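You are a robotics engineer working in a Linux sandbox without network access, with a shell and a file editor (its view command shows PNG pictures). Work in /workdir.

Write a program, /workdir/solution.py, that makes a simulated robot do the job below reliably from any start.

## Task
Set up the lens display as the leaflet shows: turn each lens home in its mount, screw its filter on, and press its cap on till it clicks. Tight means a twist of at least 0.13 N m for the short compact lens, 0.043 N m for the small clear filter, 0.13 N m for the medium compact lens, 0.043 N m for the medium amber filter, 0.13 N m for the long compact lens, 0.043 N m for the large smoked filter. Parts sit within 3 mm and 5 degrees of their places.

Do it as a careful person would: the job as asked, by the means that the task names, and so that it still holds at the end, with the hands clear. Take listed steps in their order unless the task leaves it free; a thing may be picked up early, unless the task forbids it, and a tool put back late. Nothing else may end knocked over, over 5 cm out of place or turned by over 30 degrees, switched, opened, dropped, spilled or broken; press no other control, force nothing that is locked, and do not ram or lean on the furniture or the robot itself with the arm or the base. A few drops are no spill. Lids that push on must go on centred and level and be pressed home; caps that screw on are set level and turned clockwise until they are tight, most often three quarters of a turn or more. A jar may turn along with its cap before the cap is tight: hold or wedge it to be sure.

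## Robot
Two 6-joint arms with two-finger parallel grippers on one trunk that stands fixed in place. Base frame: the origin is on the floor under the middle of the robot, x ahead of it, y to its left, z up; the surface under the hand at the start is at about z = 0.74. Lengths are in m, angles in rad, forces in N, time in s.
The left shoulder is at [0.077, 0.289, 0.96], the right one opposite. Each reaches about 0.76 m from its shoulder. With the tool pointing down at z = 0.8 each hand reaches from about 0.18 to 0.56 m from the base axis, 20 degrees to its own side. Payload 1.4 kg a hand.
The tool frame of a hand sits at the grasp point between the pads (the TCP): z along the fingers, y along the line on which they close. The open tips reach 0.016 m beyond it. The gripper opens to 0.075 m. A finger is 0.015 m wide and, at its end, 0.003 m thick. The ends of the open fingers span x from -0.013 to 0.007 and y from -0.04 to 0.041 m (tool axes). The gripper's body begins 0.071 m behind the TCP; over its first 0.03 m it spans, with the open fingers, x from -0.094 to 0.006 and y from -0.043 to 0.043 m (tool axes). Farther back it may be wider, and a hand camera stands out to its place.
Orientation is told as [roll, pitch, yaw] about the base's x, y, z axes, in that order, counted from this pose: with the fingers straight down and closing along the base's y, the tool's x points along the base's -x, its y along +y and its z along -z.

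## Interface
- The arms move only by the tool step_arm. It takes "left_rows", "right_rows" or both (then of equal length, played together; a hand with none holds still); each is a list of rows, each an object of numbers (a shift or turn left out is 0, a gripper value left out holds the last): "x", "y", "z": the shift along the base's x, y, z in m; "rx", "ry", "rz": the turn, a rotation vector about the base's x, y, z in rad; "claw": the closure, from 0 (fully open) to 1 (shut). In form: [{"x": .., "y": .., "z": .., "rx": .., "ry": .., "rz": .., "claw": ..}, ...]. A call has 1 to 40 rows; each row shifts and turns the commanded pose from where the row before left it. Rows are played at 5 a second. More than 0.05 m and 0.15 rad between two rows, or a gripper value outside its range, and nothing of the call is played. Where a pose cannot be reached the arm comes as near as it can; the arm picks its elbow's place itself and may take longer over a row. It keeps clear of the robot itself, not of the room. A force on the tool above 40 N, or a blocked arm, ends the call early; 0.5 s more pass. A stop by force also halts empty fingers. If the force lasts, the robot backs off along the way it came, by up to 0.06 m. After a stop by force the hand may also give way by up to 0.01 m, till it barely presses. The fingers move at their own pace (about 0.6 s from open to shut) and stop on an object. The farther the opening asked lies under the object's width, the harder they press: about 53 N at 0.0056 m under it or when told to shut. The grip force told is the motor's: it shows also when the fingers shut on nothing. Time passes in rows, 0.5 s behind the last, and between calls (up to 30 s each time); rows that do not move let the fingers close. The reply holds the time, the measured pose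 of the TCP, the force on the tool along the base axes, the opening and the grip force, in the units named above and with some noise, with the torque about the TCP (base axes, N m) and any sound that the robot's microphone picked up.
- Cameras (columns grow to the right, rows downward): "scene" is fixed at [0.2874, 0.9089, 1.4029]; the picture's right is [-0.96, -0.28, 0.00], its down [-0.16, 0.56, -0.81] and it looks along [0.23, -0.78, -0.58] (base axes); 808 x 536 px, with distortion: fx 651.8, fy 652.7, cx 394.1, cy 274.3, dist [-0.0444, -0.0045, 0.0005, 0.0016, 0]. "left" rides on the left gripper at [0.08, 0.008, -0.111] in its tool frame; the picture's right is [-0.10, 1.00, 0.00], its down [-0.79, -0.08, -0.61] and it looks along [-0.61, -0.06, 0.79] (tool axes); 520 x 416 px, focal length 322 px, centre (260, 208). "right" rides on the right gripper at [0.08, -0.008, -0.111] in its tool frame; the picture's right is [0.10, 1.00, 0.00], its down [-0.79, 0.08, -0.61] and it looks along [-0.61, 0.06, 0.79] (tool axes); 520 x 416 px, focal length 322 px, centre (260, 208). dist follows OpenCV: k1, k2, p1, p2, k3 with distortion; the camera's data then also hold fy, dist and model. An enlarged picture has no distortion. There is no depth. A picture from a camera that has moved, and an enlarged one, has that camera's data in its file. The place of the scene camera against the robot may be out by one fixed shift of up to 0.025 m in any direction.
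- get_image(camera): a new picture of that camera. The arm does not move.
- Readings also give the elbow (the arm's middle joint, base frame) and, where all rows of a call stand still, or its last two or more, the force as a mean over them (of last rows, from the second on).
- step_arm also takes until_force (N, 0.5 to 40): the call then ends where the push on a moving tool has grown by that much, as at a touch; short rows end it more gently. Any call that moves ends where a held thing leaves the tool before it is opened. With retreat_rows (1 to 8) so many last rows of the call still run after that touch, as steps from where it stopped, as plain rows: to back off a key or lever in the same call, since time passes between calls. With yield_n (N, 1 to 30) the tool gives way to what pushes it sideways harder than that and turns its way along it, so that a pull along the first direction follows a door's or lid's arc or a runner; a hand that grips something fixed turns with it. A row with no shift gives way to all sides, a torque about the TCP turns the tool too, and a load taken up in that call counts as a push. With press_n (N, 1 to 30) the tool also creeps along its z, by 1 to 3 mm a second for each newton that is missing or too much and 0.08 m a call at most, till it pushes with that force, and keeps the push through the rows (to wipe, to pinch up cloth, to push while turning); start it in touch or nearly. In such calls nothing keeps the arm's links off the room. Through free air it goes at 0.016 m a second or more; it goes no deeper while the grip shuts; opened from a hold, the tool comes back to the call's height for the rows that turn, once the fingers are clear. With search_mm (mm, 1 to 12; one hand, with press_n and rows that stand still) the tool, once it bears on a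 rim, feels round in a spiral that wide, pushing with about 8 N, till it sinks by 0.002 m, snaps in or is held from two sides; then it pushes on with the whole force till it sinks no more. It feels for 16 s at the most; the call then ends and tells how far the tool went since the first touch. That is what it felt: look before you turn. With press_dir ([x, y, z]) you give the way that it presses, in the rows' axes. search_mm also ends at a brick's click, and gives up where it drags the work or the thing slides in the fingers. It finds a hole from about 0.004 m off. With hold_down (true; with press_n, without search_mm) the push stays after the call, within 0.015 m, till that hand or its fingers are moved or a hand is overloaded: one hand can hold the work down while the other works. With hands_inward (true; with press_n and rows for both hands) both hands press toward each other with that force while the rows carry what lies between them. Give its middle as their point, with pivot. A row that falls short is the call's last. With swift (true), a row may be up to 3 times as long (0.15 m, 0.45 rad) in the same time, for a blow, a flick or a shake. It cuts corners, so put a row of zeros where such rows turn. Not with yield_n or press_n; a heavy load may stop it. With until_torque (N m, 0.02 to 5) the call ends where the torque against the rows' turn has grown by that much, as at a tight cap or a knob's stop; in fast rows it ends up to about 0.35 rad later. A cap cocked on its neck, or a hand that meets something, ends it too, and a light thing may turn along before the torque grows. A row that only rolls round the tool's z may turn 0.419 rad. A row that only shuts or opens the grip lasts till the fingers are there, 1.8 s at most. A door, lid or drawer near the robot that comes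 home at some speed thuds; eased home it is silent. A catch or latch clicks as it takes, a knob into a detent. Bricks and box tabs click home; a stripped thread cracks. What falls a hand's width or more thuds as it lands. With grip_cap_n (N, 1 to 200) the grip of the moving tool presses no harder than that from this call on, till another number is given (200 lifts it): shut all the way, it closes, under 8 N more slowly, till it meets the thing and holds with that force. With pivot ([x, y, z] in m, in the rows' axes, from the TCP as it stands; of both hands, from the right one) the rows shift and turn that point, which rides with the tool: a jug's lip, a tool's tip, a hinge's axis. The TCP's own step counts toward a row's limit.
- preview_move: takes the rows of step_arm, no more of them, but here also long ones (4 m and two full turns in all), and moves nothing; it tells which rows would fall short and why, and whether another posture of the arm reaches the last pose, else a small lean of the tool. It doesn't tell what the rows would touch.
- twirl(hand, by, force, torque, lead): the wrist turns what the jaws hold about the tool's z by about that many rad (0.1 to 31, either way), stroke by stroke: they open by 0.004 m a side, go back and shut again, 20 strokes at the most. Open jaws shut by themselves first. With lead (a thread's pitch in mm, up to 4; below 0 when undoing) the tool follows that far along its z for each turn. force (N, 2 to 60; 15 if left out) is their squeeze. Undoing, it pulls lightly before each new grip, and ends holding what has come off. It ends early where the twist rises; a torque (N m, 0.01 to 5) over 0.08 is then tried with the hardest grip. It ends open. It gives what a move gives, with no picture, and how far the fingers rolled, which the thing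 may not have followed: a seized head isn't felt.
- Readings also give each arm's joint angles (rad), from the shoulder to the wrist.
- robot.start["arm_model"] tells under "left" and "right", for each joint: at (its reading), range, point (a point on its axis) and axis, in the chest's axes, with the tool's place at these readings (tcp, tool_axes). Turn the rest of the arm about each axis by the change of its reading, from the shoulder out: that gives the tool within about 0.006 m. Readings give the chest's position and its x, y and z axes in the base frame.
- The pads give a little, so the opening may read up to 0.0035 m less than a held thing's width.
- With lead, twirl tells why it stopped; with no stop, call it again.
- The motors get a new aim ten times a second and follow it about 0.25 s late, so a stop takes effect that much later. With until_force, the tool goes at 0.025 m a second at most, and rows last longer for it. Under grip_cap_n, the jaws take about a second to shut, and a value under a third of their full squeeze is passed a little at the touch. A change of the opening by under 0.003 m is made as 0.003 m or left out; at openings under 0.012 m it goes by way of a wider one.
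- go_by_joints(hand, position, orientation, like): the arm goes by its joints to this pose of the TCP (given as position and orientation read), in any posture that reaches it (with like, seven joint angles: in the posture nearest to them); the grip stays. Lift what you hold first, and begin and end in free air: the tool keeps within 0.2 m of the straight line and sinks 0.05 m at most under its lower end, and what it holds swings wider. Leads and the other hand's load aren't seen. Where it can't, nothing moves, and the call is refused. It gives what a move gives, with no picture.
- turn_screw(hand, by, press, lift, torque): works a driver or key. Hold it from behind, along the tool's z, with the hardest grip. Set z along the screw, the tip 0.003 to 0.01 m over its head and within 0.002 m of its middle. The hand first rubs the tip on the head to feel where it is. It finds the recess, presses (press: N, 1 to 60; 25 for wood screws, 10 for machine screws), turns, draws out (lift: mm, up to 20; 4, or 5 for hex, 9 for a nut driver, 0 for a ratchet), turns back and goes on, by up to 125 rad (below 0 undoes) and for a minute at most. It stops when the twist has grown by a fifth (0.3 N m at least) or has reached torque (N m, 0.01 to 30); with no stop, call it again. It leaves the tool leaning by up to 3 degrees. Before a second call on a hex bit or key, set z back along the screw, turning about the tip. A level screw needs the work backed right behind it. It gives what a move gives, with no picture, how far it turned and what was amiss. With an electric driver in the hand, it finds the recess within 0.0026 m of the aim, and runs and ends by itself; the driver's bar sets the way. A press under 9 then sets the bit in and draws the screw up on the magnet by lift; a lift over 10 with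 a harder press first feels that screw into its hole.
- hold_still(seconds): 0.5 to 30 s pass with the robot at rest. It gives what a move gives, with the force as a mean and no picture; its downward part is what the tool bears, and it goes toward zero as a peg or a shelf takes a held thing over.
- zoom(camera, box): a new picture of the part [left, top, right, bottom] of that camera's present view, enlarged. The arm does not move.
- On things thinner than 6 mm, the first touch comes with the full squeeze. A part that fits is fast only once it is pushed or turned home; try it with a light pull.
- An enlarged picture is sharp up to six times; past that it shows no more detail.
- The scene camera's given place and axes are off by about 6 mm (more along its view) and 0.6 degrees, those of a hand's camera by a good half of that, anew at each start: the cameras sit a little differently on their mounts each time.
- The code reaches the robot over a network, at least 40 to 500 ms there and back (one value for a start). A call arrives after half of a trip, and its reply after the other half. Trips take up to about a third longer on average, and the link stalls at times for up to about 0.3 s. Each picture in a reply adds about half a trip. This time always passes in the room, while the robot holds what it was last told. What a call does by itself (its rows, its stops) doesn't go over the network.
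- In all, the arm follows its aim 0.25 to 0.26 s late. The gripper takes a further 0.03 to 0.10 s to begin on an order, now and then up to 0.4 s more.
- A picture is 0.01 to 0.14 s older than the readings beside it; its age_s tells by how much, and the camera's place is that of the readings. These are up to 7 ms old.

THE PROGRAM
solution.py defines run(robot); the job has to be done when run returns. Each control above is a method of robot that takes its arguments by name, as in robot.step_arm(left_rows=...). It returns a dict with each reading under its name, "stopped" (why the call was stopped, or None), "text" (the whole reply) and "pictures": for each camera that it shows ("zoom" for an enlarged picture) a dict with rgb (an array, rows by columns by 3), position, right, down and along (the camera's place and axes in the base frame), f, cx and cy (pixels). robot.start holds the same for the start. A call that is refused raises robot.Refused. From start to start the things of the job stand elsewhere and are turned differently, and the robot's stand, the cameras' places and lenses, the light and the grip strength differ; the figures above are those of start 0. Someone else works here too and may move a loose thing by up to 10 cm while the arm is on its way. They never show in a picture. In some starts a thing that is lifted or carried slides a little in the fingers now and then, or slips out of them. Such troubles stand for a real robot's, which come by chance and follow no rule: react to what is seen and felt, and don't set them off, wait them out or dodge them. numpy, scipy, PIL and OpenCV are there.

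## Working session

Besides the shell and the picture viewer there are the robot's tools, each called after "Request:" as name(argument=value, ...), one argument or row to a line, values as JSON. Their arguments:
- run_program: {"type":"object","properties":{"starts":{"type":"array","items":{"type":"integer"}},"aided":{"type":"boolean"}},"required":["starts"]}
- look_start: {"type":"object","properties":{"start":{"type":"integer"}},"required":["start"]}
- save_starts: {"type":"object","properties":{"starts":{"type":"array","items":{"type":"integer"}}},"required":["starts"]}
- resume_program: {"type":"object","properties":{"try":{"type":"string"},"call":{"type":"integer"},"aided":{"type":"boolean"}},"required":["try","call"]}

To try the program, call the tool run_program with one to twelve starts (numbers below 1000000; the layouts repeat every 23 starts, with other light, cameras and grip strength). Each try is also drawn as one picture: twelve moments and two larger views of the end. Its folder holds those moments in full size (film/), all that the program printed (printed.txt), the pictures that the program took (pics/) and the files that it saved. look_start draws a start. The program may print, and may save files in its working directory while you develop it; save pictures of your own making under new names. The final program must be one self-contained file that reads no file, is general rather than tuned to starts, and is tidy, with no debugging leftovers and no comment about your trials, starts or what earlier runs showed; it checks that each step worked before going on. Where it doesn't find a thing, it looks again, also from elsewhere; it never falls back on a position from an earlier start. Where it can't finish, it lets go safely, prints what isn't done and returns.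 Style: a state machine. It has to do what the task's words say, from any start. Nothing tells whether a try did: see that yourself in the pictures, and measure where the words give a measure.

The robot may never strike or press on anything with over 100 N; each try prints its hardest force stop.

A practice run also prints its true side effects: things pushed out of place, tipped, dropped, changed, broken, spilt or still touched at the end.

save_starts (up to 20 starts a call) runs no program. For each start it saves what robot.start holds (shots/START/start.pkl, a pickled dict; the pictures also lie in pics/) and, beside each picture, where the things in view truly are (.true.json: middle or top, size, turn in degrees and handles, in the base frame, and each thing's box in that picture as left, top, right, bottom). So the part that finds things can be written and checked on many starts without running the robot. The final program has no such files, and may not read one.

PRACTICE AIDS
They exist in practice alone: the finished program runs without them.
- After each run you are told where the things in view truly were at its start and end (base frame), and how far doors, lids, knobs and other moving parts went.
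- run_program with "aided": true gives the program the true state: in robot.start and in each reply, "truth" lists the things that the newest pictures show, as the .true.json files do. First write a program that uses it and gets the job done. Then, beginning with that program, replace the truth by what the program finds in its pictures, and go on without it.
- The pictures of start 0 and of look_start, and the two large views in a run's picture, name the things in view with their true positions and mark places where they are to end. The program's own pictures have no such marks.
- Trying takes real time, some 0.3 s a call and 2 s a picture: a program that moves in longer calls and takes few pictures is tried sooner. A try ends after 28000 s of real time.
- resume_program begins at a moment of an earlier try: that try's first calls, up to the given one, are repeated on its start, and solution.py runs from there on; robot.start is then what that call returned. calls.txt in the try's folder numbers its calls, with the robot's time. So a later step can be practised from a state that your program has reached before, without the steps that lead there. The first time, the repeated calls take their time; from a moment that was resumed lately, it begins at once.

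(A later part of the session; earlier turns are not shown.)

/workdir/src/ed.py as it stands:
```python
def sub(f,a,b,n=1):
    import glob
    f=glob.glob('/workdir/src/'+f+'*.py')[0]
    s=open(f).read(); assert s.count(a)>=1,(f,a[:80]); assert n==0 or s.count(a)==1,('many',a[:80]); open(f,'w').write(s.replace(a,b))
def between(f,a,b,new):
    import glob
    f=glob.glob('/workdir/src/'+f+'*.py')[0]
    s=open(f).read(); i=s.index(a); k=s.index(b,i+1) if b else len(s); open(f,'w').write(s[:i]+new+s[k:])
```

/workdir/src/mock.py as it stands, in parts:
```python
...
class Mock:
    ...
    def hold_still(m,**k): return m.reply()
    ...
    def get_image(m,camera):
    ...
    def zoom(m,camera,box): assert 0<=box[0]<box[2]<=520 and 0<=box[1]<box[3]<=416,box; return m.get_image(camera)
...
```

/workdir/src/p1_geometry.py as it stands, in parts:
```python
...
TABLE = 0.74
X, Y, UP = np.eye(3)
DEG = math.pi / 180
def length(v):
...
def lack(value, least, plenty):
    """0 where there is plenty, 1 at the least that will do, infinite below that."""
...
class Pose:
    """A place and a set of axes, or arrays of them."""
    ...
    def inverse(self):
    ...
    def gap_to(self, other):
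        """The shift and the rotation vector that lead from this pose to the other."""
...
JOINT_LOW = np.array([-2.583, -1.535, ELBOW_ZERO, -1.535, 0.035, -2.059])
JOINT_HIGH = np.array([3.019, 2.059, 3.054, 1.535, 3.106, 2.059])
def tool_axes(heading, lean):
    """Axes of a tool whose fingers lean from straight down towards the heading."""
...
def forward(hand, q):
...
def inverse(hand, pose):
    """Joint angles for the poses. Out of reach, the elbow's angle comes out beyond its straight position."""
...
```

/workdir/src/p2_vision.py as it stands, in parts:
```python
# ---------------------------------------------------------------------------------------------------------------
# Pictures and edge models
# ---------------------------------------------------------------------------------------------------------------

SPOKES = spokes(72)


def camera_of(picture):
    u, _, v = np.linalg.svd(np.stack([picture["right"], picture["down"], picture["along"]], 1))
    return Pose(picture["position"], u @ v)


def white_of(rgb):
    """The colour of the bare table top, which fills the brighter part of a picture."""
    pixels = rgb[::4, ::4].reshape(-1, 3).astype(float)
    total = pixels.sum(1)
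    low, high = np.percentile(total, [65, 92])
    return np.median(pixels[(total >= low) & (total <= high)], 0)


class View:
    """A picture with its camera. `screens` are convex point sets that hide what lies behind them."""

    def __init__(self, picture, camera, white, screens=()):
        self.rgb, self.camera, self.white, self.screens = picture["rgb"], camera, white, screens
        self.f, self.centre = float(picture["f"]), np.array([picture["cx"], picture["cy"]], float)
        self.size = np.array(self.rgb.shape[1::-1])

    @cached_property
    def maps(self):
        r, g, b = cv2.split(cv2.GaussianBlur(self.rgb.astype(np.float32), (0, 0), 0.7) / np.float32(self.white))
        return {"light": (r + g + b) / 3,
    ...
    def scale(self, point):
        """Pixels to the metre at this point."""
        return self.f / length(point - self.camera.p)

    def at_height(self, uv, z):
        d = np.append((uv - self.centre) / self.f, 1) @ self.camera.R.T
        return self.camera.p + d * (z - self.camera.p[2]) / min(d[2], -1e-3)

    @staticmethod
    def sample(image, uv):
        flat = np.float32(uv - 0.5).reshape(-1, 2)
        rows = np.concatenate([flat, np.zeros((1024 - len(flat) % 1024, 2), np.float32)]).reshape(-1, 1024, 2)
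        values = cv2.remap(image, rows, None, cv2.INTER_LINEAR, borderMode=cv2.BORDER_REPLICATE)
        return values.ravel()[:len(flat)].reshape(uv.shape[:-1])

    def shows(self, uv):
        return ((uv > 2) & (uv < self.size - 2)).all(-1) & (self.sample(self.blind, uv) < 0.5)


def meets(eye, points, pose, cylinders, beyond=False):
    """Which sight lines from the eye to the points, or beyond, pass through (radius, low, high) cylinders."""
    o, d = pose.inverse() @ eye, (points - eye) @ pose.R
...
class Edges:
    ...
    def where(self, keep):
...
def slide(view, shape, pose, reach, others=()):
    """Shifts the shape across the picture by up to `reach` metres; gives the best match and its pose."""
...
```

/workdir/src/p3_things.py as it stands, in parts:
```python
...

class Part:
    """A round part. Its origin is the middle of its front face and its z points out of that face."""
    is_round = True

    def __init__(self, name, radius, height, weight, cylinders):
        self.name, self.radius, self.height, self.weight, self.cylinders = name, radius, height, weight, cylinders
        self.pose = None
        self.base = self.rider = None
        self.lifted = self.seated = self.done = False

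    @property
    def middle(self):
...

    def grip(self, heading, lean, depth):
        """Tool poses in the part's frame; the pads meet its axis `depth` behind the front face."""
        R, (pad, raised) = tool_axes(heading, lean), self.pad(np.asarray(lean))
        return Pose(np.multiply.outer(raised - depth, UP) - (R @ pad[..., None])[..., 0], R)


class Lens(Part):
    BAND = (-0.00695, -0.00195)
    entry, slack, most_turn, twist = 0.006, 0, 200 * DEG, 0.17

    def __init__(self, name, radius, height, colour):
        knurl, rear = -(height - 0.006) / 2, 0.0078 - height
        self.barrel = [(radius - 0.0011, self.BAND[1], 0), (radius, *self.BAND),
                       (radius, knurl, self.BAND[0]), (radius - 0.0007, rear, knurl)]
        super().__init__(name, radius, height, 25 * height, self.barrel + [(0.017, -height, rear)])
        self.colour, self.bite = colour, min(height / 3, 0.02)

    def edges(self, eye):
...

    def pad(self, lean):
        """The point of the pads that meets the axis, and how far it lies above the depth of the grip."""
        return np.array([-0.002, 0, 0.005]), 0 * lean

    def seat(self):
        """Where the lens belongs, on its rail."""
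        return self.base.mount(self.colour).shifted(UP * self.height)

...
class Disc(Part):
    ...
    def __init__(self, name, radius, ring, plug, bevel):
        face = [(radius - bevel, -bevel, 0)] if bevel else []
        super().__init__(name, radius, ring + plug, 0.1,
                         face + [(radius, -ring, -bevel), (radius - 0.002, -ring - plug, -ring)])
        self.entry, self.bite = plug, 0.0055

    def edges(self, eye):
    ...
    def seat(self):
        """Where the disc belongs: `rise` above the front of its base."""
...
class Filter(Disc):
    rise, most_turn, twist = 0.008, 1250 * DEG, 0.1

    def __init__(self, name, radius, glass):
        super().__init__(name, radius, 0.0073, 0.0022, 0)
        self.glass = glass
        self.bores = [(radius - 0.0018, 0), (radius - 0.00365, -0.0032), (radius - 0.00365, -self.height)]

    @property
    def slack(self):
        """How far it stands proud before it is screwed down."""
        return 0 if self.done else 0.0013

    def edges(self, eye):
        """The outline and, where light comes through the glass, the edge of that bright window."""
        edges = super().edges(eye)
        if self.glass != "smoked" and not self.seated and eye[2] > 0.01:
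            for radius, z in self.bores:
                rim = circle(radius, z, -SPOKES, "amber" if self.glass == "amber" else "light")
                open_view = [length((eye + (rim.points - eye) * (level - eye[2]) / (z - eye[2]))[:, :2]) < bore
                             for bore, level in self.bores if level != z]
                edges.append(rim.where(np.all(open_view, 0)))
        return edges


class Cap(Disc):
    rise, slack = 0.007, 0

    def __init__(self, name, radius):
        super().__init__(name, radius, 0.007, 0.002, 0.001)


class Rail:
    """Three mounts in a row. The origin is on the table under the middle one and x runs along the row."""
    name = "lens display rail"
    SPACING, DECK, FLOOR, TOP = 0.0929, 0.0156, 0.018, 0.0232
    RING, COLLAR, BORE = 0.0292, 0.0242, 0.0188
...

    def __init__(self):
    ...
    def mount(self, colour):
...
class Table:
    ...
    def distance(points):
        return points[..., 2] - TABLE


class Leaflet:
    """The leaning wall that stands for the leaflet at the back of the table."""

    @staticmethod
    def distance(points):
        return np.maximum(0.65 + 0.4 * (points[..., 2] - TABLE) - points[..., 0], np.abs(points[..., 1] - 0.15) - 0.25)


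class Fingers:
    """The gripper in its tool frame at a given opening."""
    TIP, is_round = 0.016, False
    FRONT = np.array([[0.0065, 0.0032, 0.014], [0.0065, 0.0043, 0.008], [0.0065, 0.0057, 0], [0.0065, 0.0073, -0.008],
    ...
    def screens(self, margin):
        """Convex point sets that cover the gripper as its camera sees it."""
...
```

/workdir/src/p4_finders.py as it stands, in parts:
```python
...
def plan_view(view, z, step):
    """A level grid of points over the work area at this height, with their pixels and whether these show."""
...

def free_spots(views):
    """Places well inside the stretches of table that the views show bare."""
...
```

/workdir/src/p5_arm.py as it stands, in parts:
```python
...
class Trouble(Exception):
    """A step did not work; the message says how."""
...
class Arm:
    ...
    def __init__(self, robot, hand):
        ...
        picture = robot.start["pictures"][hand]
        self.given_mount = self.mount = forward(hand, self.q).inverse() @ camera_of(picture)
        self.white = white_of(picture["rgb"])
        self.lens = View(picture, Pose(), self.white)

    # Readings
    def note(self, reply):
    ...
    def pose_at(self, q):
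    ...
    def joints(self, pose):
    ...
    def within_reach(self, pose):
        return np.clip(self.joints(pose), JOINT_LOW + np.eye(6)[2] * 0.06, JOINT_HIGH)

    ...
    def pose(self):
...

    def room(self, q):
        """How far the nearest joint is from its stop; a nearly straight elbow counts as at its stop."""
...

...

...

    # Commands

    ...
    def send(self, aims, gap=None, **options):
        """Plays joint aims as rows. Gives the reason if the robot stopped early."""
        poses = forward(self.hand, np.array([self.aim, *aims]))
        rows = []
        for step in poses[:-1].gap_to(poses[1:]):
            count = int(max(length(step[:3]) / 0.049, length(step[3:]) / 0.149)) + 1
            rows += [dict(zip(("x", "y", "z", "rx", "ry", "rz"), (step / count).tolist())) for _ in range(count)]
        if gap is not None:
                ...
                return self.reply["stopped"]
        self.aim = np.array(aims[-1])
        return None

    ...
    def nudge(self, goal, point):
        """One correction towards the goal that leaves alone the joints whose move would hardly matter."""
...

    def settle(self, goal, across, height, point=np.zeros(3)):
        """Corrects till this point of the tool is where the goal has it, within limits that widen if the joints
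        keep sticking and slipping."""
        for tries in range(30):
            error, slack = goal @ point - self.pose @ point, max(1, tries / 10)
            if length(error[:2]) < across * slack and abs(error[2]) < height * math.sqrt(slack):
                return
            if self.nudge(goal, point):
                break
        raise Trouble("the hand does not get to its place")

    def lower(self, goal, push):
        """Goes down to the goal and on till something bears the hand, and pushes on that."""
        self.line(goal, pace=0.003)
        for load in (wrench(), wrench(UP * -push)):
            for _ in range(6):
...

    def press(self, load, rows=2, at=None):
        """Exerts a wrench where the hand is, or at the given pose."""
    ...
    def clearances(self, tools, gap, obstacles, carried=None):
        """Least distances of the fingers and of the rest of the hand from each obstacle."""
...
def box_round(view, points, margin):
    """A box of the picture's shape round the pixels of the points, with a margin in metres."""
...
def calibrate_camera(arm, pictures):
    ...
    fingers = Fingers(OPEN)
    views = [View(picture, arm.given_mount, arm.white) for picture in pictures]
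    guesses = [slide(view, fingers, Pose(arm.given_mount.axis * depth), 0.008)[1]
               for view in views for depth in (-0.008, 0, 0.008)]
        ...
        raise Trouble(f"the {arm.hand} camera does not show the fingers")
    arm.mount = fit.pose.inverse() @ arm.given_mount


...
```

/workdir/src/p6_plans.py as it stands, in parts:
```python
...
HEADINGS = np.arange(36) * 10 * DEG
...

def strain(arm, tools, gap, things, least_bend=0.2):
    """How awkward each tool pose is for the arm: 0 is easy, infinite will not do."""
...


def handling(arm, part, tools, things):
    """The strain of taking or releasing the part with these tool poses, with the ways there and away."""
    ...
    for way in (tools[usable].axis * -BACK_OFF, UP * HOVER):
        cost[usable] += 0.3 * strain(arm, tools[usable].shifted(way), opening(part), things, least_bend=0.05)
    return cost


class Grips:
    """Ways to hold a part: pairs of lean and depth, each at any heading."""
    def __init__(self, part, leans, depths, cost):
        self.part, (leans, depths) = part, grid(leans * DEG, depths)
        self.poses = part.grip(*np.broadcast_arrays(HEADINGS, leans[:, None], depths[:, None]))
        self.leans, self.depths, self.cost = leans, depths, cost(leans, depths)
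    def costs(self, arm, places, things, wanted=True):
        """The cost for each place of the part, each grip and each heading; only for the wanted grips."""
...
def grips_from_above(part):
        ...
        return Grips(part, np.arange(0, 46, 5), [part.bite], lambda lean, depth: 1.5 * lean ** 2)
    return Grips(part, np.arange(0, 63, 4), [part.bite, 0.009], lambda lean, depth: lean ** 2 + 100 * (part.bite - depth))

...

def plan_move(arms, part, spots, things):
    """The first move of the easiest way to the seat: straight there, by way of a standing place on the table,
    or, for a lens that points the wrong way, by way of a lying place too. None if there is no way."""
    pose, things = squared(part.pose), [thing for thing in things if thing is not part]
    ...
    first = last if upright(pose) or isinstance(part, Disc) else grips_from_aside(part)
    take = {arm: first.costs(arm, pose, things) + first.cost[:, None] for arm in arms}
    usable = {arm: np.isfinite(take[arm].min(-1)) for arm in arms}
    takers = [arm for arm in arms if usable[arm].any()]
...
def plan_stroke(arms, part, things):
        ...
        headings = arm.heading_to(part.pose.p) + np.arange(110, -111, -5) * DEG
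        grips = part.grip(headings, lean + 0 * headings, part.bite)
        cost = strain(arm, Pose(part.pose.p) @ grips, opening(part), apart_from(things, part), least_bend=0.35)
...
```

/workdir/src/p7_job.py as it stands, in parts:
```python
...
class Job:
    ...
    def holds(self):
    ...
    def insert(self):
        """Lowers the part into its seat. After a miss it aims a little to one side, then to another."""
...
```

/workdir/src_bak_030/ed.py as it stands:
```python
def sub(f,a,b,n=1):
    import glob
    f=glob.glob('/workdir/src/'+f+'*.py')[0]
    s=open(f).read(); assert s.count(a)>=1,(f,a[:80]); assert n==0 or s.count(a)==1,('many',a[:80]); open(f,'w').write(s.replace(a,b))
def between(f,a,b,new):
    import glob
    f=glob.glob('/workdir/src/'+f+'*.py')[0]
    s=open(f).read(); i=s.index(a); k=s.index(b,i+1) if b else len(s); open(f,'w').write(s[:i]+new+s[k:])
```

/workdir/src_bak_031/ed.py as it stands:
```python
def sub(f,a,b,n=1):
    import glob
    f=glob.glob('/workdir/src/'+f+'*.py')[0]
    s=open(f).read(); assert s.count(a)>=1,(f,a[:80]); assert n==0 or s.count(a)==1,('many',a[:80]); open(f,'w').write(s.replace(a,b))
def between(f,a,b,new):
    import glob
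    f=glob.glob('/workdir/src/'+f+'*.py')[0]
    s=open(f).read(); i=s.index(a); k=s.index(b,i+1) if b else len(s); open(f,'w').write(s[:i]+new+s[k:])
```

```bash
cd /workdir/src; cat > /tmp/e2.py <<'E'
import sys; sys.path.insert(0,'/workdir/src')
from ed import *
# ---- things
sub('p3','''class Part:
    """A round part.''','''class Solid:
    """A thing that the hand must keep clear of."""

    @staticmethod
    def penalty(fingers, body):
        """The cost of coming this near with the fingers and with the rest of the hand."""
        return lack(fingers, 0.003, 0.012) + lack(body, 0.006, 0.03)


class Part(Solid):
    """A round part.''')
sub('p3','''        self.lifted = self.seated = self.done = False
''','''        self.lifted = self.seated = self.done = False
        self.turned = 0
''')
between('p3','    def grip(self, heading, lean, depth):','class Lens(Part):','''    @staticmethod
    def grip(heading, lean, depth):
        """Tool poses in the part's frame. `depth` behind the front face lies the middle of the pads or, in a
        shallow grip, the lowest corner of the fingertips."""
        heading, lean, depth = np.broadcast_arrays(heading, lean, depth)
        shallow, R = depth < 0.0085, tool_axes(heading, lean)
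        x = -0.002 + shallow * 0.005 * np.minimum(lean / (35 * DEG), 1)
        pad = np.stack([x, 0 * x, np.where(shallow, Fingers.TIP, 0.005)], -1)
        height = shallow * (0.0065 - x) * np.sin(lean) - depth
        return Pose(np.multiply.outer(height, UP) - (R @ pad[..., None])[..., 0], R)


''')
sub('p3','''    entry, slack, most_turn, twist = 0.006, 0, 200 * DEG, 0.17
''','''    entry, slack, least_turn, most_turn, twist = 0.006, 0, 25 * DEG, 200 * DEG, 0.17
''')
between('p3','''    def pad(self, lean):
        """The point''','    def seat(self):','')
sub('p3','''        self.entry, self.bite = plug, 0.0055
''','''        self.entry = plug
''')
between('p3','''    def pad(self, lean):
        x =''','    def seat(self):','')
sub('p3','''    rise, most_turn, twist = 0.008, 1250 * DEG, 0.1
''','''    rise, bite, least_turn, most_turn, twist = 0.008, 0.005, 270 * DEG, 1250 * DEG, 0.1
''')
sub('p3','''    rise, slack = 0.007, 0
''','''    rise, bite, slack, twist = 0.007, 0.0045, 0, 0.1
''')
sub('p3','class Rail:','class Rail(Solid):')
sub('p3','''        return points[..., 2] - TABLE

''','''        return points[..., 2] - TABLE

    @staticmethod
    def penalty(fingers, body):
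        return lack(fingers, 0.001, 0.003) + 2 * lack(body, 0.01, 0.045)

''')
sub('p3','''np.abs(points[..., 1] - 0.15) - 0.25)
''','''np.abs(points[..., 1] - 0.15) - 0.25)

    @staticmethod
    def penalty(fingers, body):
        return 20 * np.maximum(-body, 0)
''')
# ---- clutter
between('p4','def free_spots(views):',None,'''class Clutter:
    """All of the table that the views do not show bare, taken to be as high as the boards that the parts come on.

    `spots` are places well inside the bare stretches.
    """
    STEP, HEIGHT = 0.004, 0.016

    def __init__(self, views):
        bare, marked = False, False
        for view in views:
            points, uv, shown = plan_view(view, TABLE, self.STEP)
            shown &= (view.sample(cv2.dilate(view.blind, np.ones((11, 11))), uv) < 0.5) & (view.scale(points) > 550)
            light = view.maps["light"]
            contrast = cv2.morphologyEx(light, cv2.MORPH_GRADIENT, np.ones((5, 5))) / (light + 0.1)
            bare |= shown & (view.sample(light, uv) > 0.6)
            marked |= shown & (view.sample(contrast, uv) > 0.25)
        self.corner = points[0, 0, :2]
        self.room = cv2.distanceTransform(np.pad(np.uint8(bare & ~marked), 1), cv2.DIST_L2, 5)[1:-1, 1:-1] * self.STEP
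        points, room = points[::10, ::10].reshape(-1, 3), self.room[::10, ::10].ravel()
        self.spots = points[(room > 0.055) & (points[:, 0] < 0.6)]

    def distance(self, points):
        cell = np.clip(np.int32((points[..., :2] - self.corner) / self.STEP + 0.5), 0, np.array(self.room.shape) - 1)
        beside, over = self.room[cell[..., 0], cell[..., 1]], points[..., 2] - TABLE - self.HEIGHT
        return np.hypot(beside, np.maximum(over, 0))

    @staticmethod
    def penalty(fingers, body):
        return 2 * np.maximum(1 - body / 0.02, 0)
''')
# ---- arm
sub('p5','''        self.given_mount = self.mount = forward(hand, self.q).inverse() @ camera_of(picture)
        self.white = white_of(picture["rgb"])
        self.lens = View(picture, Pose(), self.white)
''','''        self.mount = forward(hand, self.q).inverse() @ camera_of(picture)
        self.white, self.first_picture = white_of(picture["rgb"]), picture
''')
sub('p5','JOINT_LOW + np.eye(6)[2] * 0.06, JOINT_HIGH)','JOINT_LOW + np.eye(6)[2] * 0.15, JOINT_HIGH)')
between('p5','    def room(self, q):','    # Commands','''    # Pictures

    def view_of(self, picture, q, gap):
        tool = self.pose_at(q)
        return View(picture, tool @ self.mount, self.white, [tool @ s for s in Fingers(gap).screens(0.0012)])

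    def outlook(self, q):
        """What the camera would have in view at these joint angles; only the geometry of it holds."""
        return self.view_of(self.first_picture, q, self.gap)

    def rest(self):
        """Waits till the joints have stopped creeping, for a picture is a little older than the readings."""
        for _ in range(5):
            before = self.pose
            self.note(self.robot.hold_still(seconds=0.5))
            if length(self.pose.p - before.p) < 0.0005:
                return

    def picture(self, box=None):
        if box is None:
            return self.robot.get_image(camera=self.hand)["pictures"][self.hand]
        return self.robot.zoom(camera=self.hand, box=box)["pictures"]["zoom"]

    def look(self, points=None, margin=0.0):
        """A view, enlarged round the points if there are any."""
        self.rest()
        box = None if points is None else box_round(self.outlook(self.q), points, margin)
        return self.view_of(self.picture(box), self.q, self.gap)

''')
sub('p5','''        poses = forward(self.hand, np.array([self.aim, *aims]))
        rows = []
        for step in poses[:-1].gap_to(poses[1:]):
            count = int(max(length(step[:3]) / 0.049, length(step[3:]) / 0.149)) + 1
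''','''        aims = np.array([self.aim, *aims])
        poses, rows = forward(self.hand, aims), []
        for step, swings in zip(poses[:-1].gap_to(poses[1:]), np.abs(np.diff(aims, axis=0))):
            count = int(max(length(step[:3]) / 0.049, length(step[3:]) / 0.149, swings.max() / 0.16)) + 1
''')
sub('p5','        self.aim = np.array(aims[-1])\n','        self.aim = aims[-1]\n')
between('p5','    def settle(self','    def lower(self','''    def settle(self, goal, across, height, point=np.zeros(3)):
        """Corrects till this point of the tool rests where the goal has it, within limits that widen if the joints
        keep sticking and slipping. Once there, the joints' lead is taken off, or they would creep on."""
        resting = False
        for tries in range(36):
            error, slack = goal @ point - self.pose @ point, max(1, tries / 12) * (1.3 if resting else 1)
            there = length(error[:2]) < across * slack and abs(error[2]) < height * math.sqrt(slack)
            if there and resting:
                return
            if self.press(self.load, rows=1) if there else self.nudge(goal, point):
                break
            resting = there
        raise Trouble("the hand does not get to its place")

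''')
sub('p5','''    views = [View(picture, arm.given_mount, arm.white) for picture in pictures]
    guesses = [slide(view, fingers, Pose(arm.given_mount.axis * depth), 0.008)[1]''','''    views = [View(picture, arm.mount, arm.white) for picture in pictures]
    guesses = [slide(view, fingers, Pose(arm.mount.axis * depth), 0.008)[1]''')
sub('p5','arm.mount = fit.pose.inverse() @ arm.given_mount','arm.mount = fit.pose.inverse() @ arm.mount')
# ---- plans
between('p6','def strain(arm','def handling(','''def strain(arm, tools, gap, things, least_bend=0.3):
    """How awkward each tool pose is for the arm: 0 is easy, infinite will not do."""
    q = arm.joints(tools)
    room = np.minimum(q - JOINT_LOW, JOINT_HIGH - q)
    cost = (lack(room[..., [0, 1, 3, 4]].min(-1), 0.05, 0.3) + lack(room[..., 5], 0.08, 0.4)
            + 1.5 * lack(room[..., 2], least_bend, 0.8) + 0.1 * q[..., 5] ** 2 + 0.2 * (q[..., 4] - math.pi / 2) ** 2)
    usable, obstacles = np.isfinite(cost), [Table, Leaflet, *things]
    fingers, body = arm.clearances(tools[usable], gap, obstacles)
    cost[usable] += sum(thing.penalty(*distances) for thing, *distances in zip(obstacles, fingers.T, body.T))
    return cost


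''')
sub('p6','things, least_bend=0.05)','things, least_bend=0.15)')
sub('p6','''        self.poses = part.grip(*np.broadcast_arrays(HEADINGS, leans[:, None], depths[:, None]))''','''        self.poses = part.grip(HEADINGS, leans[:, None], depths[:, None])''')
sub('p6','''    return Grips(part, np.arange(0, 63, 4), [part.bite, 0.009], lambda lean, depth: lean ** 2 + 100 * (part.bite - depth))''',
'''    return Grips(part, np.arange(0, 67, 4), [part.bite, 0.009, 0.008],
                 lambda lean, depth: lean ** 2 + 100 * (part.bite - depth) + (depth < 0.009))''')
sub('p6','''def plan_move(arms, part, spots, things):
    """The first move of the easiest way to the seat: straight there, by way of a standing place on the table,
    or, for a lens that points the wrong way, by way of a lying place too. None if there is no way."""''','''def plan_move(arms, part, spots, things, failures):
    """The first move of the easiest way to the seat: straight there, by way of a standing place on the table,
    or, for a lens that points the wrong way, by way of a lying place too. None if there is no way.

    Grasps near the tool poses in `failures` are shunned.
    """''')
sub('p6','''    take = {arm: first.costs(arm, pose, things) + first.cost[:, None] for arm in arms}
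''','''    gaps = [(pose @ first.poses).gap_to(failure) for failure in failures]
    shunned = sum((length(gap[..., :3]) < 0.05) & (length(gap[..., 3:]) < 12 * DEG) for gap in gaps)
    take = {arm: first.costs(arm, pose, things) + first.cost[:, None] + shunned for arm in arms}
''')
sub('p6','grips = part.grip(headings, lean + 0 * headings, part.bite)','grips = part.grip(headings, lean, part.bite)')
E
python /tmp/e2.py; grep -n "room(" p*.py; grep -n "\.pad(" p*.py
```

```text
p7_job.py:387:        if length(change[:3]) > 0.02 or length(change[3:]) > 10 * DEG or arm.room(arm.joints(tool)) < 0.03:
p4_finders.py:173:        self.room = cv2.distanceTransform(np.pad(np.uint8(bare & ~marked), 1), cv2.DIST_L2, 5)[1:-1, 1:-1] * self.STEP
```

```bash
cd /workdir/src; wc -l p*.py log_wrap.py; cat p1_*.py p2_*.py
```

```text
  167 p1_geometry.py
  234 p2_vision.py
  282 p3_things.py
  184 p4_finders.py
  296 p5_arm.py
  187 p6_plans.py
  569 p7_job.py
  124 log_wrap.py
 2043 total
"""Sets up the lens display: lenses into their mounts, filters screwed on, caps pressed on.

Every part is found with the hand cameras by laying a model of its edges over the pictures. The arms are soft
and their readings a little off, so each grasp and each insertion is corrected by a look from close by.
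"""
import itertools
import math
from functools import cached_property

import cv2
import numpy as np
from scipy.optimize import least_squares
from scipy.spatial.transform import Rotation

# ---------------------------------------------------------------------------------------------------------------
# Geometry
# ---------------------------------------------------------------------------------------------------------------

TABLE = 0.74
X, Y, UP = np.eye(3)
DEG = math.pi / 180


def length(v):
    return np.linalg.norm(v, axis=-1)


def unit(v):
    v = np.asarray(v, float)
    return v / np.maximum(length(v), 1e-12)[..., None]


def rot(v):
    """Rotation matrices from rotation vectors."""
    v = np.array(v, float)
    return Rotation.from_rotvec(v.reshape(-1, 3)).as_matrix().reshape(v.shape + (3,))


def turn(axis, angles):
    return rot(np.multiply.outer(angles, axis))


def rotvec(R):
    return Rotation.from_matrix(R.reshape(-1, 3, 3)).as_rotvec().reshape(R.shape[:-1])


def angle_between(a, b):
    return np.arctan2(length(np.cross(a, b)), (a * b).sum(-1))


def swing(a, b):
    """The rotation vector of the shortest turn from direction a to direction b."""
    normal = np.cross(a, b)
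    return (unit(normal) if length(normal) > 1e-9 else X) * angle_between(a, b)


def spokes(count):
    angles = np.arange(count) * 2 * math.pi / count
    return np.stack([np.cos(angles), np.sin(angles), 0 * angles], 1)


def grid(*axes):
    """All combinations of the given values, one flat array for each axis."""
    return [a.ravel() for a in np.meshgrid(*axes, indexing="ij")]


def lack(value, least, plenty):
    """0 where there is plenty, 1 at the least that will do, infinite below that."""
    return np.where(value < least, np.inf, np.clip((plenty - value) / (plenty - least), 0, 1) ** 2)


class Pose:
    """A place and a set of axes, or arrays of them."""

    def __init__(self, p=(0, 0, 0), R=np.eye(3)):
        p, R = np.array(p, float), np.array(R, float)
        count = np.broadcast_shapes(p.shape[:-1], R.shape[:-2])
        self.p, self.R = np.broadcast_to(p, count + (3,)), np.broadcast_to(R, count + (3, 3))

    def __matmul__(self, other):
        if isinstance(other, Pose):
            return Pose(self.p + (self.R @ other.p[..., None])[..., 0], self.R @ other.R)
        other = np.asarray(other, float)
        if other.ndim == 1:
            return self.p + self.R @ other
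        return self.p[..., None, :] + other @ self.R.swapaxes(-1, -2)

    def __getitem__(self, index):
        return Pose(self.p[index], self.R[index])

    @property
    def axis(self):
        return self.R[..., 2]

    def inverse(self):
        back = self.R.swapaxes(-1, -2)
        return Pose(-(back @ self.p[..., None])[..., 0], back)

    def shifted(self, shift):
        return Pose(self.p + shift, self.R)

    def turned(self, vector, about=None):
        about = self.p if about is None else about
        return Pose(about, rot(vector)) @ self.shifted(-about)

    def gap_to(self, other):
        """The shift and the rotation vector that lead from this pose to the other."""
        return np.concatenate([other.p - self.p, rotvec(other.R @ self.R.swapaxes(-1, -2))], -1)

    def moved(self, step):
        return Pose(self.p + step[..., :3], rot(step[..., 3:]) @ self.R)


def pointing(p, axis):
    return Pose(p, rot(swing(UP, axis)))


# ---------------------------------------------------------------------------------------------------------------
# Arm kinematics
# ---------------------------------------------------------------------------------------------------------------

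SIDE = {"left": -1.0, "right": 1.0}
SHOULDER = {hand: np.array([0.06, -0.3 * side, 0.96]) for hand, side in SIDE.items()}
FINGERS_DOWN = np.diag([-1.0, 1.0, -1.0])
HIP, UPPER_ARM, FOREARM, WRIST, ELBOW_ZERO = 0.02, 0.264, 0.25224, 0.0739, 0.2402
WRIST_TO_TCP = np.array([0.044, 0, 0.1664])
JOINT_LOW = np.array([-2.583, -1.535, ELBOW_ZERO, -1.535, 0.035, -2.059])
JOINT_HIGH = np.array([3.019, 2.059, 3.054, 1.535, 3.106, 2.059])


def tool_axes(heading, lean):
    """Axes of a tool whose fingers lean from straight down towards the heading."""
    return turn(UP, heading) @ turn(Y, -np.asarray(lean)) @ FINGERS_DOWN


def forward(hand, q):
    side = SIDE[hand]
    heading, upper, fore, wrist = side * q[..., 0], q[..., 1], q[..., 1:3].sum(-1) - ELBOW_ZERO, q[..., 1:4].sum(-1)
    out = HIP + UPPER_ARM * np.sin(upper) + FOREARM * np.sin(fore) + WRIST * np.sin(wrist)
    rise = UPPER_ARM * np.cos(upper) + FOREARM * np.cos(fore) + WRIST * np.cos(wrist)
    R = (turn(UP, heading) @ turn(Y, wrist - math.pi) @ turn(X, side * (math.pi / 2 - q[..., 4]))
         @ FINGERS_DOWN @ turn(UP, side * q[..., 5]))
    centre = np.stack([out * np.cos(heading), out * np.sin(heading), rise], -1)
    return Pose(SHOULDER[hand] + centre + R @ WRIST_TO_TCP, R)


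def inverse(hand, pose):
    """Joint angles for the poses. Out of reach, the elbow's angle comes out beyond its straight position."""
    side = SIDE[hand]
    centre = pose.p - pose.R @ WRIST_TO_TCP - SHOULDER[hand]
    heading = np.arctan2(centre[..., 1], centre[..., 0])
    local = turn(UP, -heading) @ pose.R
    sway = np.arcsin(np.clip(local[..., 1, 2], -1, 1))
    wrist = np.arctan2(local[..., 0, 2], local[..., 2, 2]) % (2 * math.pi)
    roll = (turn(Y, wrist - math.pi) @ turn(X, sway) @ FINGERS_DOWN).swapaxes(-1, -2) @ local
    out, rise = length(centre[..., :2]) - HIP - WRIST * np.sin(wrist), centre[..., 2] - WRIST * np.cos(wrist)
    cosine = (out ** 2 + rise ** 2 - UPPER_ARM ** 2 - FOREARM ** 2) / (2 * UPPER_ARM * FOREARM)
    bend = np.arccos(np.clip(cosine, -1, 1))
    upper = np.arctan2(out, rise) - np.arctan2(FOREARM * np.sin(bend), UPPER_ARM + FOREARM * np.cos(bend))
    elbow = bend + ELBOW_ZERO - np.maximum(cosine - 1, 0)
    return np.stack([side * heading, upper, elbow, wrist - upper - elbow, math.pi / 2 - side * sway,
                     side * np.arctan2(roll[..., 1, 0], roll[..., 0, 0])], -1)


def jacobian(hand, q):
    q = np.asarray(q)[..., None, :]
    return forward(hand, q).gap_to(forward(hand, q + 1e-5 * np.eye(6))).swapaxes(-1, -2) / 1e-5


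# ---------------------------------------------------------------------------------------------------------------
# Pictures and edge models
# ---------------------------------------------------------------------------------------------------------------

SPOKES = spokes(72)


def camera_of(picture):
    u, _, v = np.linalg.svd(np.stack([picture["right"], picture["down"], picture["along"]], 1))
    return Pose(picture["position"], u @ v)


def white_of(rgb):
    """The colour of the bare table top, which fills the brighter part of a picture."""
    pixels = rgb[::4, ::4].reshape(-1, 3).astype(float)
    total = pixels.sum(1)
    low, high = np.percentile(total, [65, 92])
    return np.median(pixels[(total >= low) & (total <= high)], 0)


class View:
    """A picture with its camera. `screens` are convex point sets that hide what lies behind them."""

    def __init__(self, picture, camera, white, screens=()):
        self.rgb, self.camera, self.white, self.screens = picture["rgb"], camera, white, screens
        self.f, self.centre = float(picture["f"]), np.array([picture["cx"], picture["cy"]], float)
        self.size = np.array(self.rgb.shape[1::-1])

    @cached_property
    def maps(self):
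        r, g, b = cv2.split(cv2.GaussianBlur(self.rgb.astype(np.float32), (0, 0), 0.7) / np.float32(self.white))
        return {"light": (r + g + b) / 3,
                "yellow": np.minimum(r, g) - b - 0.5 * np.abs(r - g),
                "green": 1.5 * (g - np.maximum(r, b)),
                "blue": b - 0.5 * (r + g),
                "amber": 2 * np.minimum(r - g, g - b)}

    @cached_property
    def blind(self):
        mask = np.zeros(self.rgb.shape[:2], np.float32)
        for points in self.screens:
            cv2.fillConvexPoly(mask, cv2.convexHull(np.int32(self.project(points))), 1)
        return mask

    def tint(self, colour):
        """How strongly each pixel has the colour, from 0 to 1."""
        return np.clip((self.maps[colour] / (self.maps["light"] + 0.08) - 0.2) / 0.3, 0, 1) * (1 - self.blind)

    def project(self, points):
        d = (points - self.camera.p) @ self.camera.R
        return self.centre + self.f * d[..., :2] / np.maximum(d[..., 2:], 1e-3)

    def scale(self, point):
        """Pixels to the metre at this point."""
        return self.f / length(point - self.camera.p)

    def at_height(self, uv, z):
        d = np.append((uv - self.centre) / self.f, 1) @ self.camera.R.T
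        return self.camera.p + d * (z - self.camera.p[2]) / min(d[2], -1e-3)

    @staticmethod
    def sample(image, uv):
        flat = np.float32(uv - 0.5).reshape(-1, 2)
        rows = np.concatenate([flat, np.zeros((1024 - len(flat) % 1024, 2), np.float32)]).reshape(-1, 1024, 2)
        values = cv2.remap(image, rows, None, cv2.INTER_LINEAR, borderMode=cv2.BORDER_REPLICATE)
        return values.ravel()[:len(flat)].reshape(uv.shape[:-1])

    def shows(self, uv):
        return ((uv > 2) & (uv < self.size - 2)).all(-1) & (self.sample(self.blind, uv) < 0.5)


def meets(eye, points, pose, cylinders, beyond=False):
    """Which sight lines from the eye to the points, or beyond, pass through (radius, low, high) cylinders."""
    o, d = pose.inverse() @ eye, (points - eye) @ pose.R
    level = np.maximum(d[:, 0] ** 2 + d[:, 1] ** 2, 1e-12)
    nearest = -(d[:, :2] @ o[:2]) / level
    miss = o[:2] @ o[:2] - nearest ** 2 * level
    climb = np.where(np.abs(d[:, 2]) < 1e-9, 1e-9, d[:, 2])
    hit = np.zeros(len(points), bool)
    for radius, low, high in cylinders:
        half = np.sqrt(np.maximum(radius ** 2 - miss, 0) / level)
        first, second = (low - o[2]) / climb, (high - o[2]) / climb
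        enter = np.maximum(nearest - half, np.minimum(first, second))
        leave = np.minimum(nearest + half, np.maximum(first, second))
        hit |= (enter < leave) & (leave > 0) & (beyond | (enter < 0.995))
    return hit


class Edges:
    """Edge points of a model with their tangents; `rise` points to the side where the named map is higher."""

    def __init__(self, points, tangents, rise, channel, silhouette=False):
        self.points, self.tangents, self.rise = np.broadcast_arrays(points, tangents, rise)
        self.channel, self.silhouette = channel, silhouette

    def where(self, keep):
        return Edges(self.points[keep], self.tangents[keep], self.rise[keep], self.channel, self.silhouette)

    def seen_in(self, view, pose, others):
        """The points that neither the hand nor other things cover, with their pixels and the normals there."""
        points = pose @ self.points
        uv = view.project(points)
        keep = view.shows(uv)
        for other in others:
            wider = [(r + 0.0008, low - 0.0008, high + 0.0008) for r, low, high in other.cylinders]
            keep &= ~meets(view.camera.p, points, other.pose, wider, beyond=self.silhouette)
        along = unit(view.project(points + 1e-4 * self.tangents @ pose.R.T) - uv)
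        normal = along[:, ::-1] * [-1, 1]
        normal *= np.where(((view.project(points + 1e-4 * self.rise @ pose.R.T) - uv) * normal).sum(1) < 0, -1, 1)[:, None]
        return self.points[keep], uv[keep], normal[keep]


def circle(radius, z, rise, channel, centre=np.zeros(3)):
    return Edges(centre + SPOKES * radius + UP * z, np.cross(UP, SPOKES), rise, channel)


def facing(eye, radius, z, centre=np.zeros(3)):
    """For each spoke, the cosine between it and the way to the eye."""
    return (unit(eye - centre - SPOKES * radius - UP * z) * SPOKES).sum(1)


def silhouette(cylinders, eye):
    """The outline of a dark stack of cylinders."""
    points, tangents, outward = [], [], []
    for radius, low, high in cylinders:
        for z, up in ((low, -1.0), (high, 1.0)):
            keep = (facing(eye, radius, z) > 0) != (up * (eye[2] - z) > 0)
            points.append(SPOKES[keep] * radius + UP * z)
            tangents.append(np.cross(UP, SPOKES[keep]))
            outward.append(SPOKES[keep] + UP * up)
        if length(eye[:2]) > radius * 1.05:
            heights = np.arange(low + 0.001, high, 0.002)[:, None]
            for sign in (-1, 1):
                out = turn(UP, sign * math.acos(radius / length(eye[:2]))) @ unit(eye * [1, 1, 0])
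                points.append(out * radius + heights * UP)
                tangents.append(0 * heights + UP)
                outward.append(0 * heights + out)
    points, tangents, outward = map(np.concatenate, (points, tangents, outward))
    side = unit(np.cross(tangents, points - eye))
    side *= np.sign((side * outward).sum(1))[:, None]
    free = ~meets(eye, points + side * 0.0002, Pose(), cylinders, beyond=True)
    return Edges(points, tangents, side, "light", silhouette=True).where(free)


def seek_edges(view, channel, uv, normal, span, scale):
    """Looks for a rising edge within `span` pixels of each point; gives where it is and how clear it is."""
    step = max(0.5, span / 20)
    t = np.arange(-math.ceil(span / step) - 3, math.ceil(span / step) + 4) * step
    beside = np.array([[-1], [0], [1]]) * np.clip(scale * 0.0004, 0.7, 2.0) * (normal[:, ::-1] * [1, -1])[:, None]
    lines = uv[:, None] + t[:, None] * normal[:, None]
    value = view.sample(view.maps[channel], lines[:, :, None] + beside[:, None]).mean(2)
    slope = value[:, 4:] - value[:, :-4]
    contrast = slope / (view.sample(view.maps["light"], lines)[:, 2:-2] + 0.06)
    peak = (slope[:, 1:-1] >= slope[:, :-2]) & (slope[:, 1:-1] > slope[:, 2:]) & (contrast[:, 1:-1] > 0.07)
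    strength = np.minimum(contrast, 0.5) * np.sqrt(np.clip(slope, 0, 0.25))
    score = peak * strength[:, 1:-1] * np.exp(-(t[3:-3] / span) ** 2)
    i, k = np.arange(len(uv)), score.argmax(1) + 1
    before, top, after = slope[i, k - 1], slope[i, k], slope[i, k + 1]
    offset = t[k + 2] + step * np.clip(0.5 * (before - after) / np.minimum(before - 2 * top + after, -1e-6), -1, 1)
    return uv + offset[:, None] * normal, (score.max(1) > 0) * np.clip(contrast[i, k] / 0.25, 0, 1.5)


class Fit:
    """A fitted pose; per map, how many edge points were looked for and how many were found in their places.

    `strength` counts the found points by how clear they are, so that an outline outweighs faint lines.
    """

    def __init__(self, pose):
        self.pose, self.sought, self.found = pose, {}, {}
        self.strength, self.information = 0, np.zeros((6, 6))

    def count(self, channel=None):
        return self.found.get(channel, 0) if channel else sum(self.found.values())

    def share(self, channel=None):
        return self.count(channel) / max(self.sought.get(channel, 0) if channel else sum(self.sought.values()), 1)


def fit_pose(views, shape, pose, reaches, spread, others=(), prior=None):
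    """Moves the shape till its edges lie on those of the views; `spread` is how far it may stray from the prior."""
    prior = pose if prior is None else prior
    stiffness = np.diag(1 / np.square(spread)) if np.ndim(spread) == 1 else np.linalg.inv(spread)
    fit = Fit(pose)
    for reach in reaches:
        hits = []
        for view in views:
            scale = view.scale(pose.p)
            for edges in shape.edges(pose.inverse() @ view.camera.p):
                points, uv, normal = edges.seen_in(view, pose, others)
                if len(points):
                    uv, clarity = seek_edges(view, edges.channel, uv, normal, max(reach * scale, 1.5), scale)
                    hits.append((view, edges.channel, points, uv, normal, clarity, scale))
        for _ in range(4):
            fit, pull = Fit(pose), np.zeros(6)
            turns = np.eye(3) - shape.is_round * np.outer(pose.axis, pose.axis)
            for view, channel, points, uv, normal, clarity, scale in hits:
                points = pose @ points
                d = (points - view.camera.p) @ view.camera.R
                error = ((uv - view.project(points)) * normal).sum(1)
                push = np.column_stack([normal, -(normal * d[:, :2]).sum(1) / d[:, 2]]) * view.f / d[:, 2:]
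                push = push @ view.camera.R.T
                J = np.column_stack([push, np.cross(points - pose.p, push) @ turns])
                weight = np.minimum(clarity, 1) / (0.64 + (0.0003 * scale) ** 2)
                weight /= (1 + (error / max(0.3 * reach * scale, 0.5)) ** 2) ** 2
                fit.information += (J * weight[:, None]).T @ J
                pull += J.T @ (weight * error)
                good = (clarity > 0) & (np.abs(error) < max(0.0004 * scale, 0.8))
                fit.strength += (clarity[good] ** 2).sum()
                fit.sought[channel] = fit.sought.get(channel, 0) + len(good)
                fit.found[channel] = fit.found.get(channel, 0) + int(good.sum())
            fit.pose = pose = pose.moved(np.linalg.solve(fit.information + stiffness, pull + stiffness @ pose.gap_to(prior)))
    return fit


def slide(view, shape, pose, reach, others=()):
    """Shifts the shape across the picture by up to `reach` metres; gives the best match and its pose."""
    scale = view.scale(pose.p)
    step = max(1.0, scale * max(0.0008, reach / 16))
    offsets = np.arange(-round(reach * scale / step), round(reach * scale / step) + 1) * step
    shifts = np.stack(grid(offsets, offsets), 1)
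    score, count = np.zeros(len(shifts)), 0
    for edges in shape.edges(pose.inverse() @ view.camera.p):
        _, uv, normal = edges.where(slice(None, None, 2)).seen_in(view, pose, others)
        high, low = (shifts[:, None] + uv + sign * step * normal for sign in (1, -1))
        rise = view.sample(view.maps[edges.channel], high) - view.sample(view.maps[edges.channel], low)
        level = view.sample(view.maps["light"], high) + 0.08
        score += (np.clip(rise / level, -0.15, 0.4) * (view.sample(view.blind, high) < 0.5)).sum(1)
        count += len(uv)
    best = score.argmax()
    depth = (pose.p - view.camera.p) @ view.camera.axis
    return score[best] / max(count, 20), pose.shifted(view.camera.R[:, :2] @ shifts[best] * depth / view.f)
```

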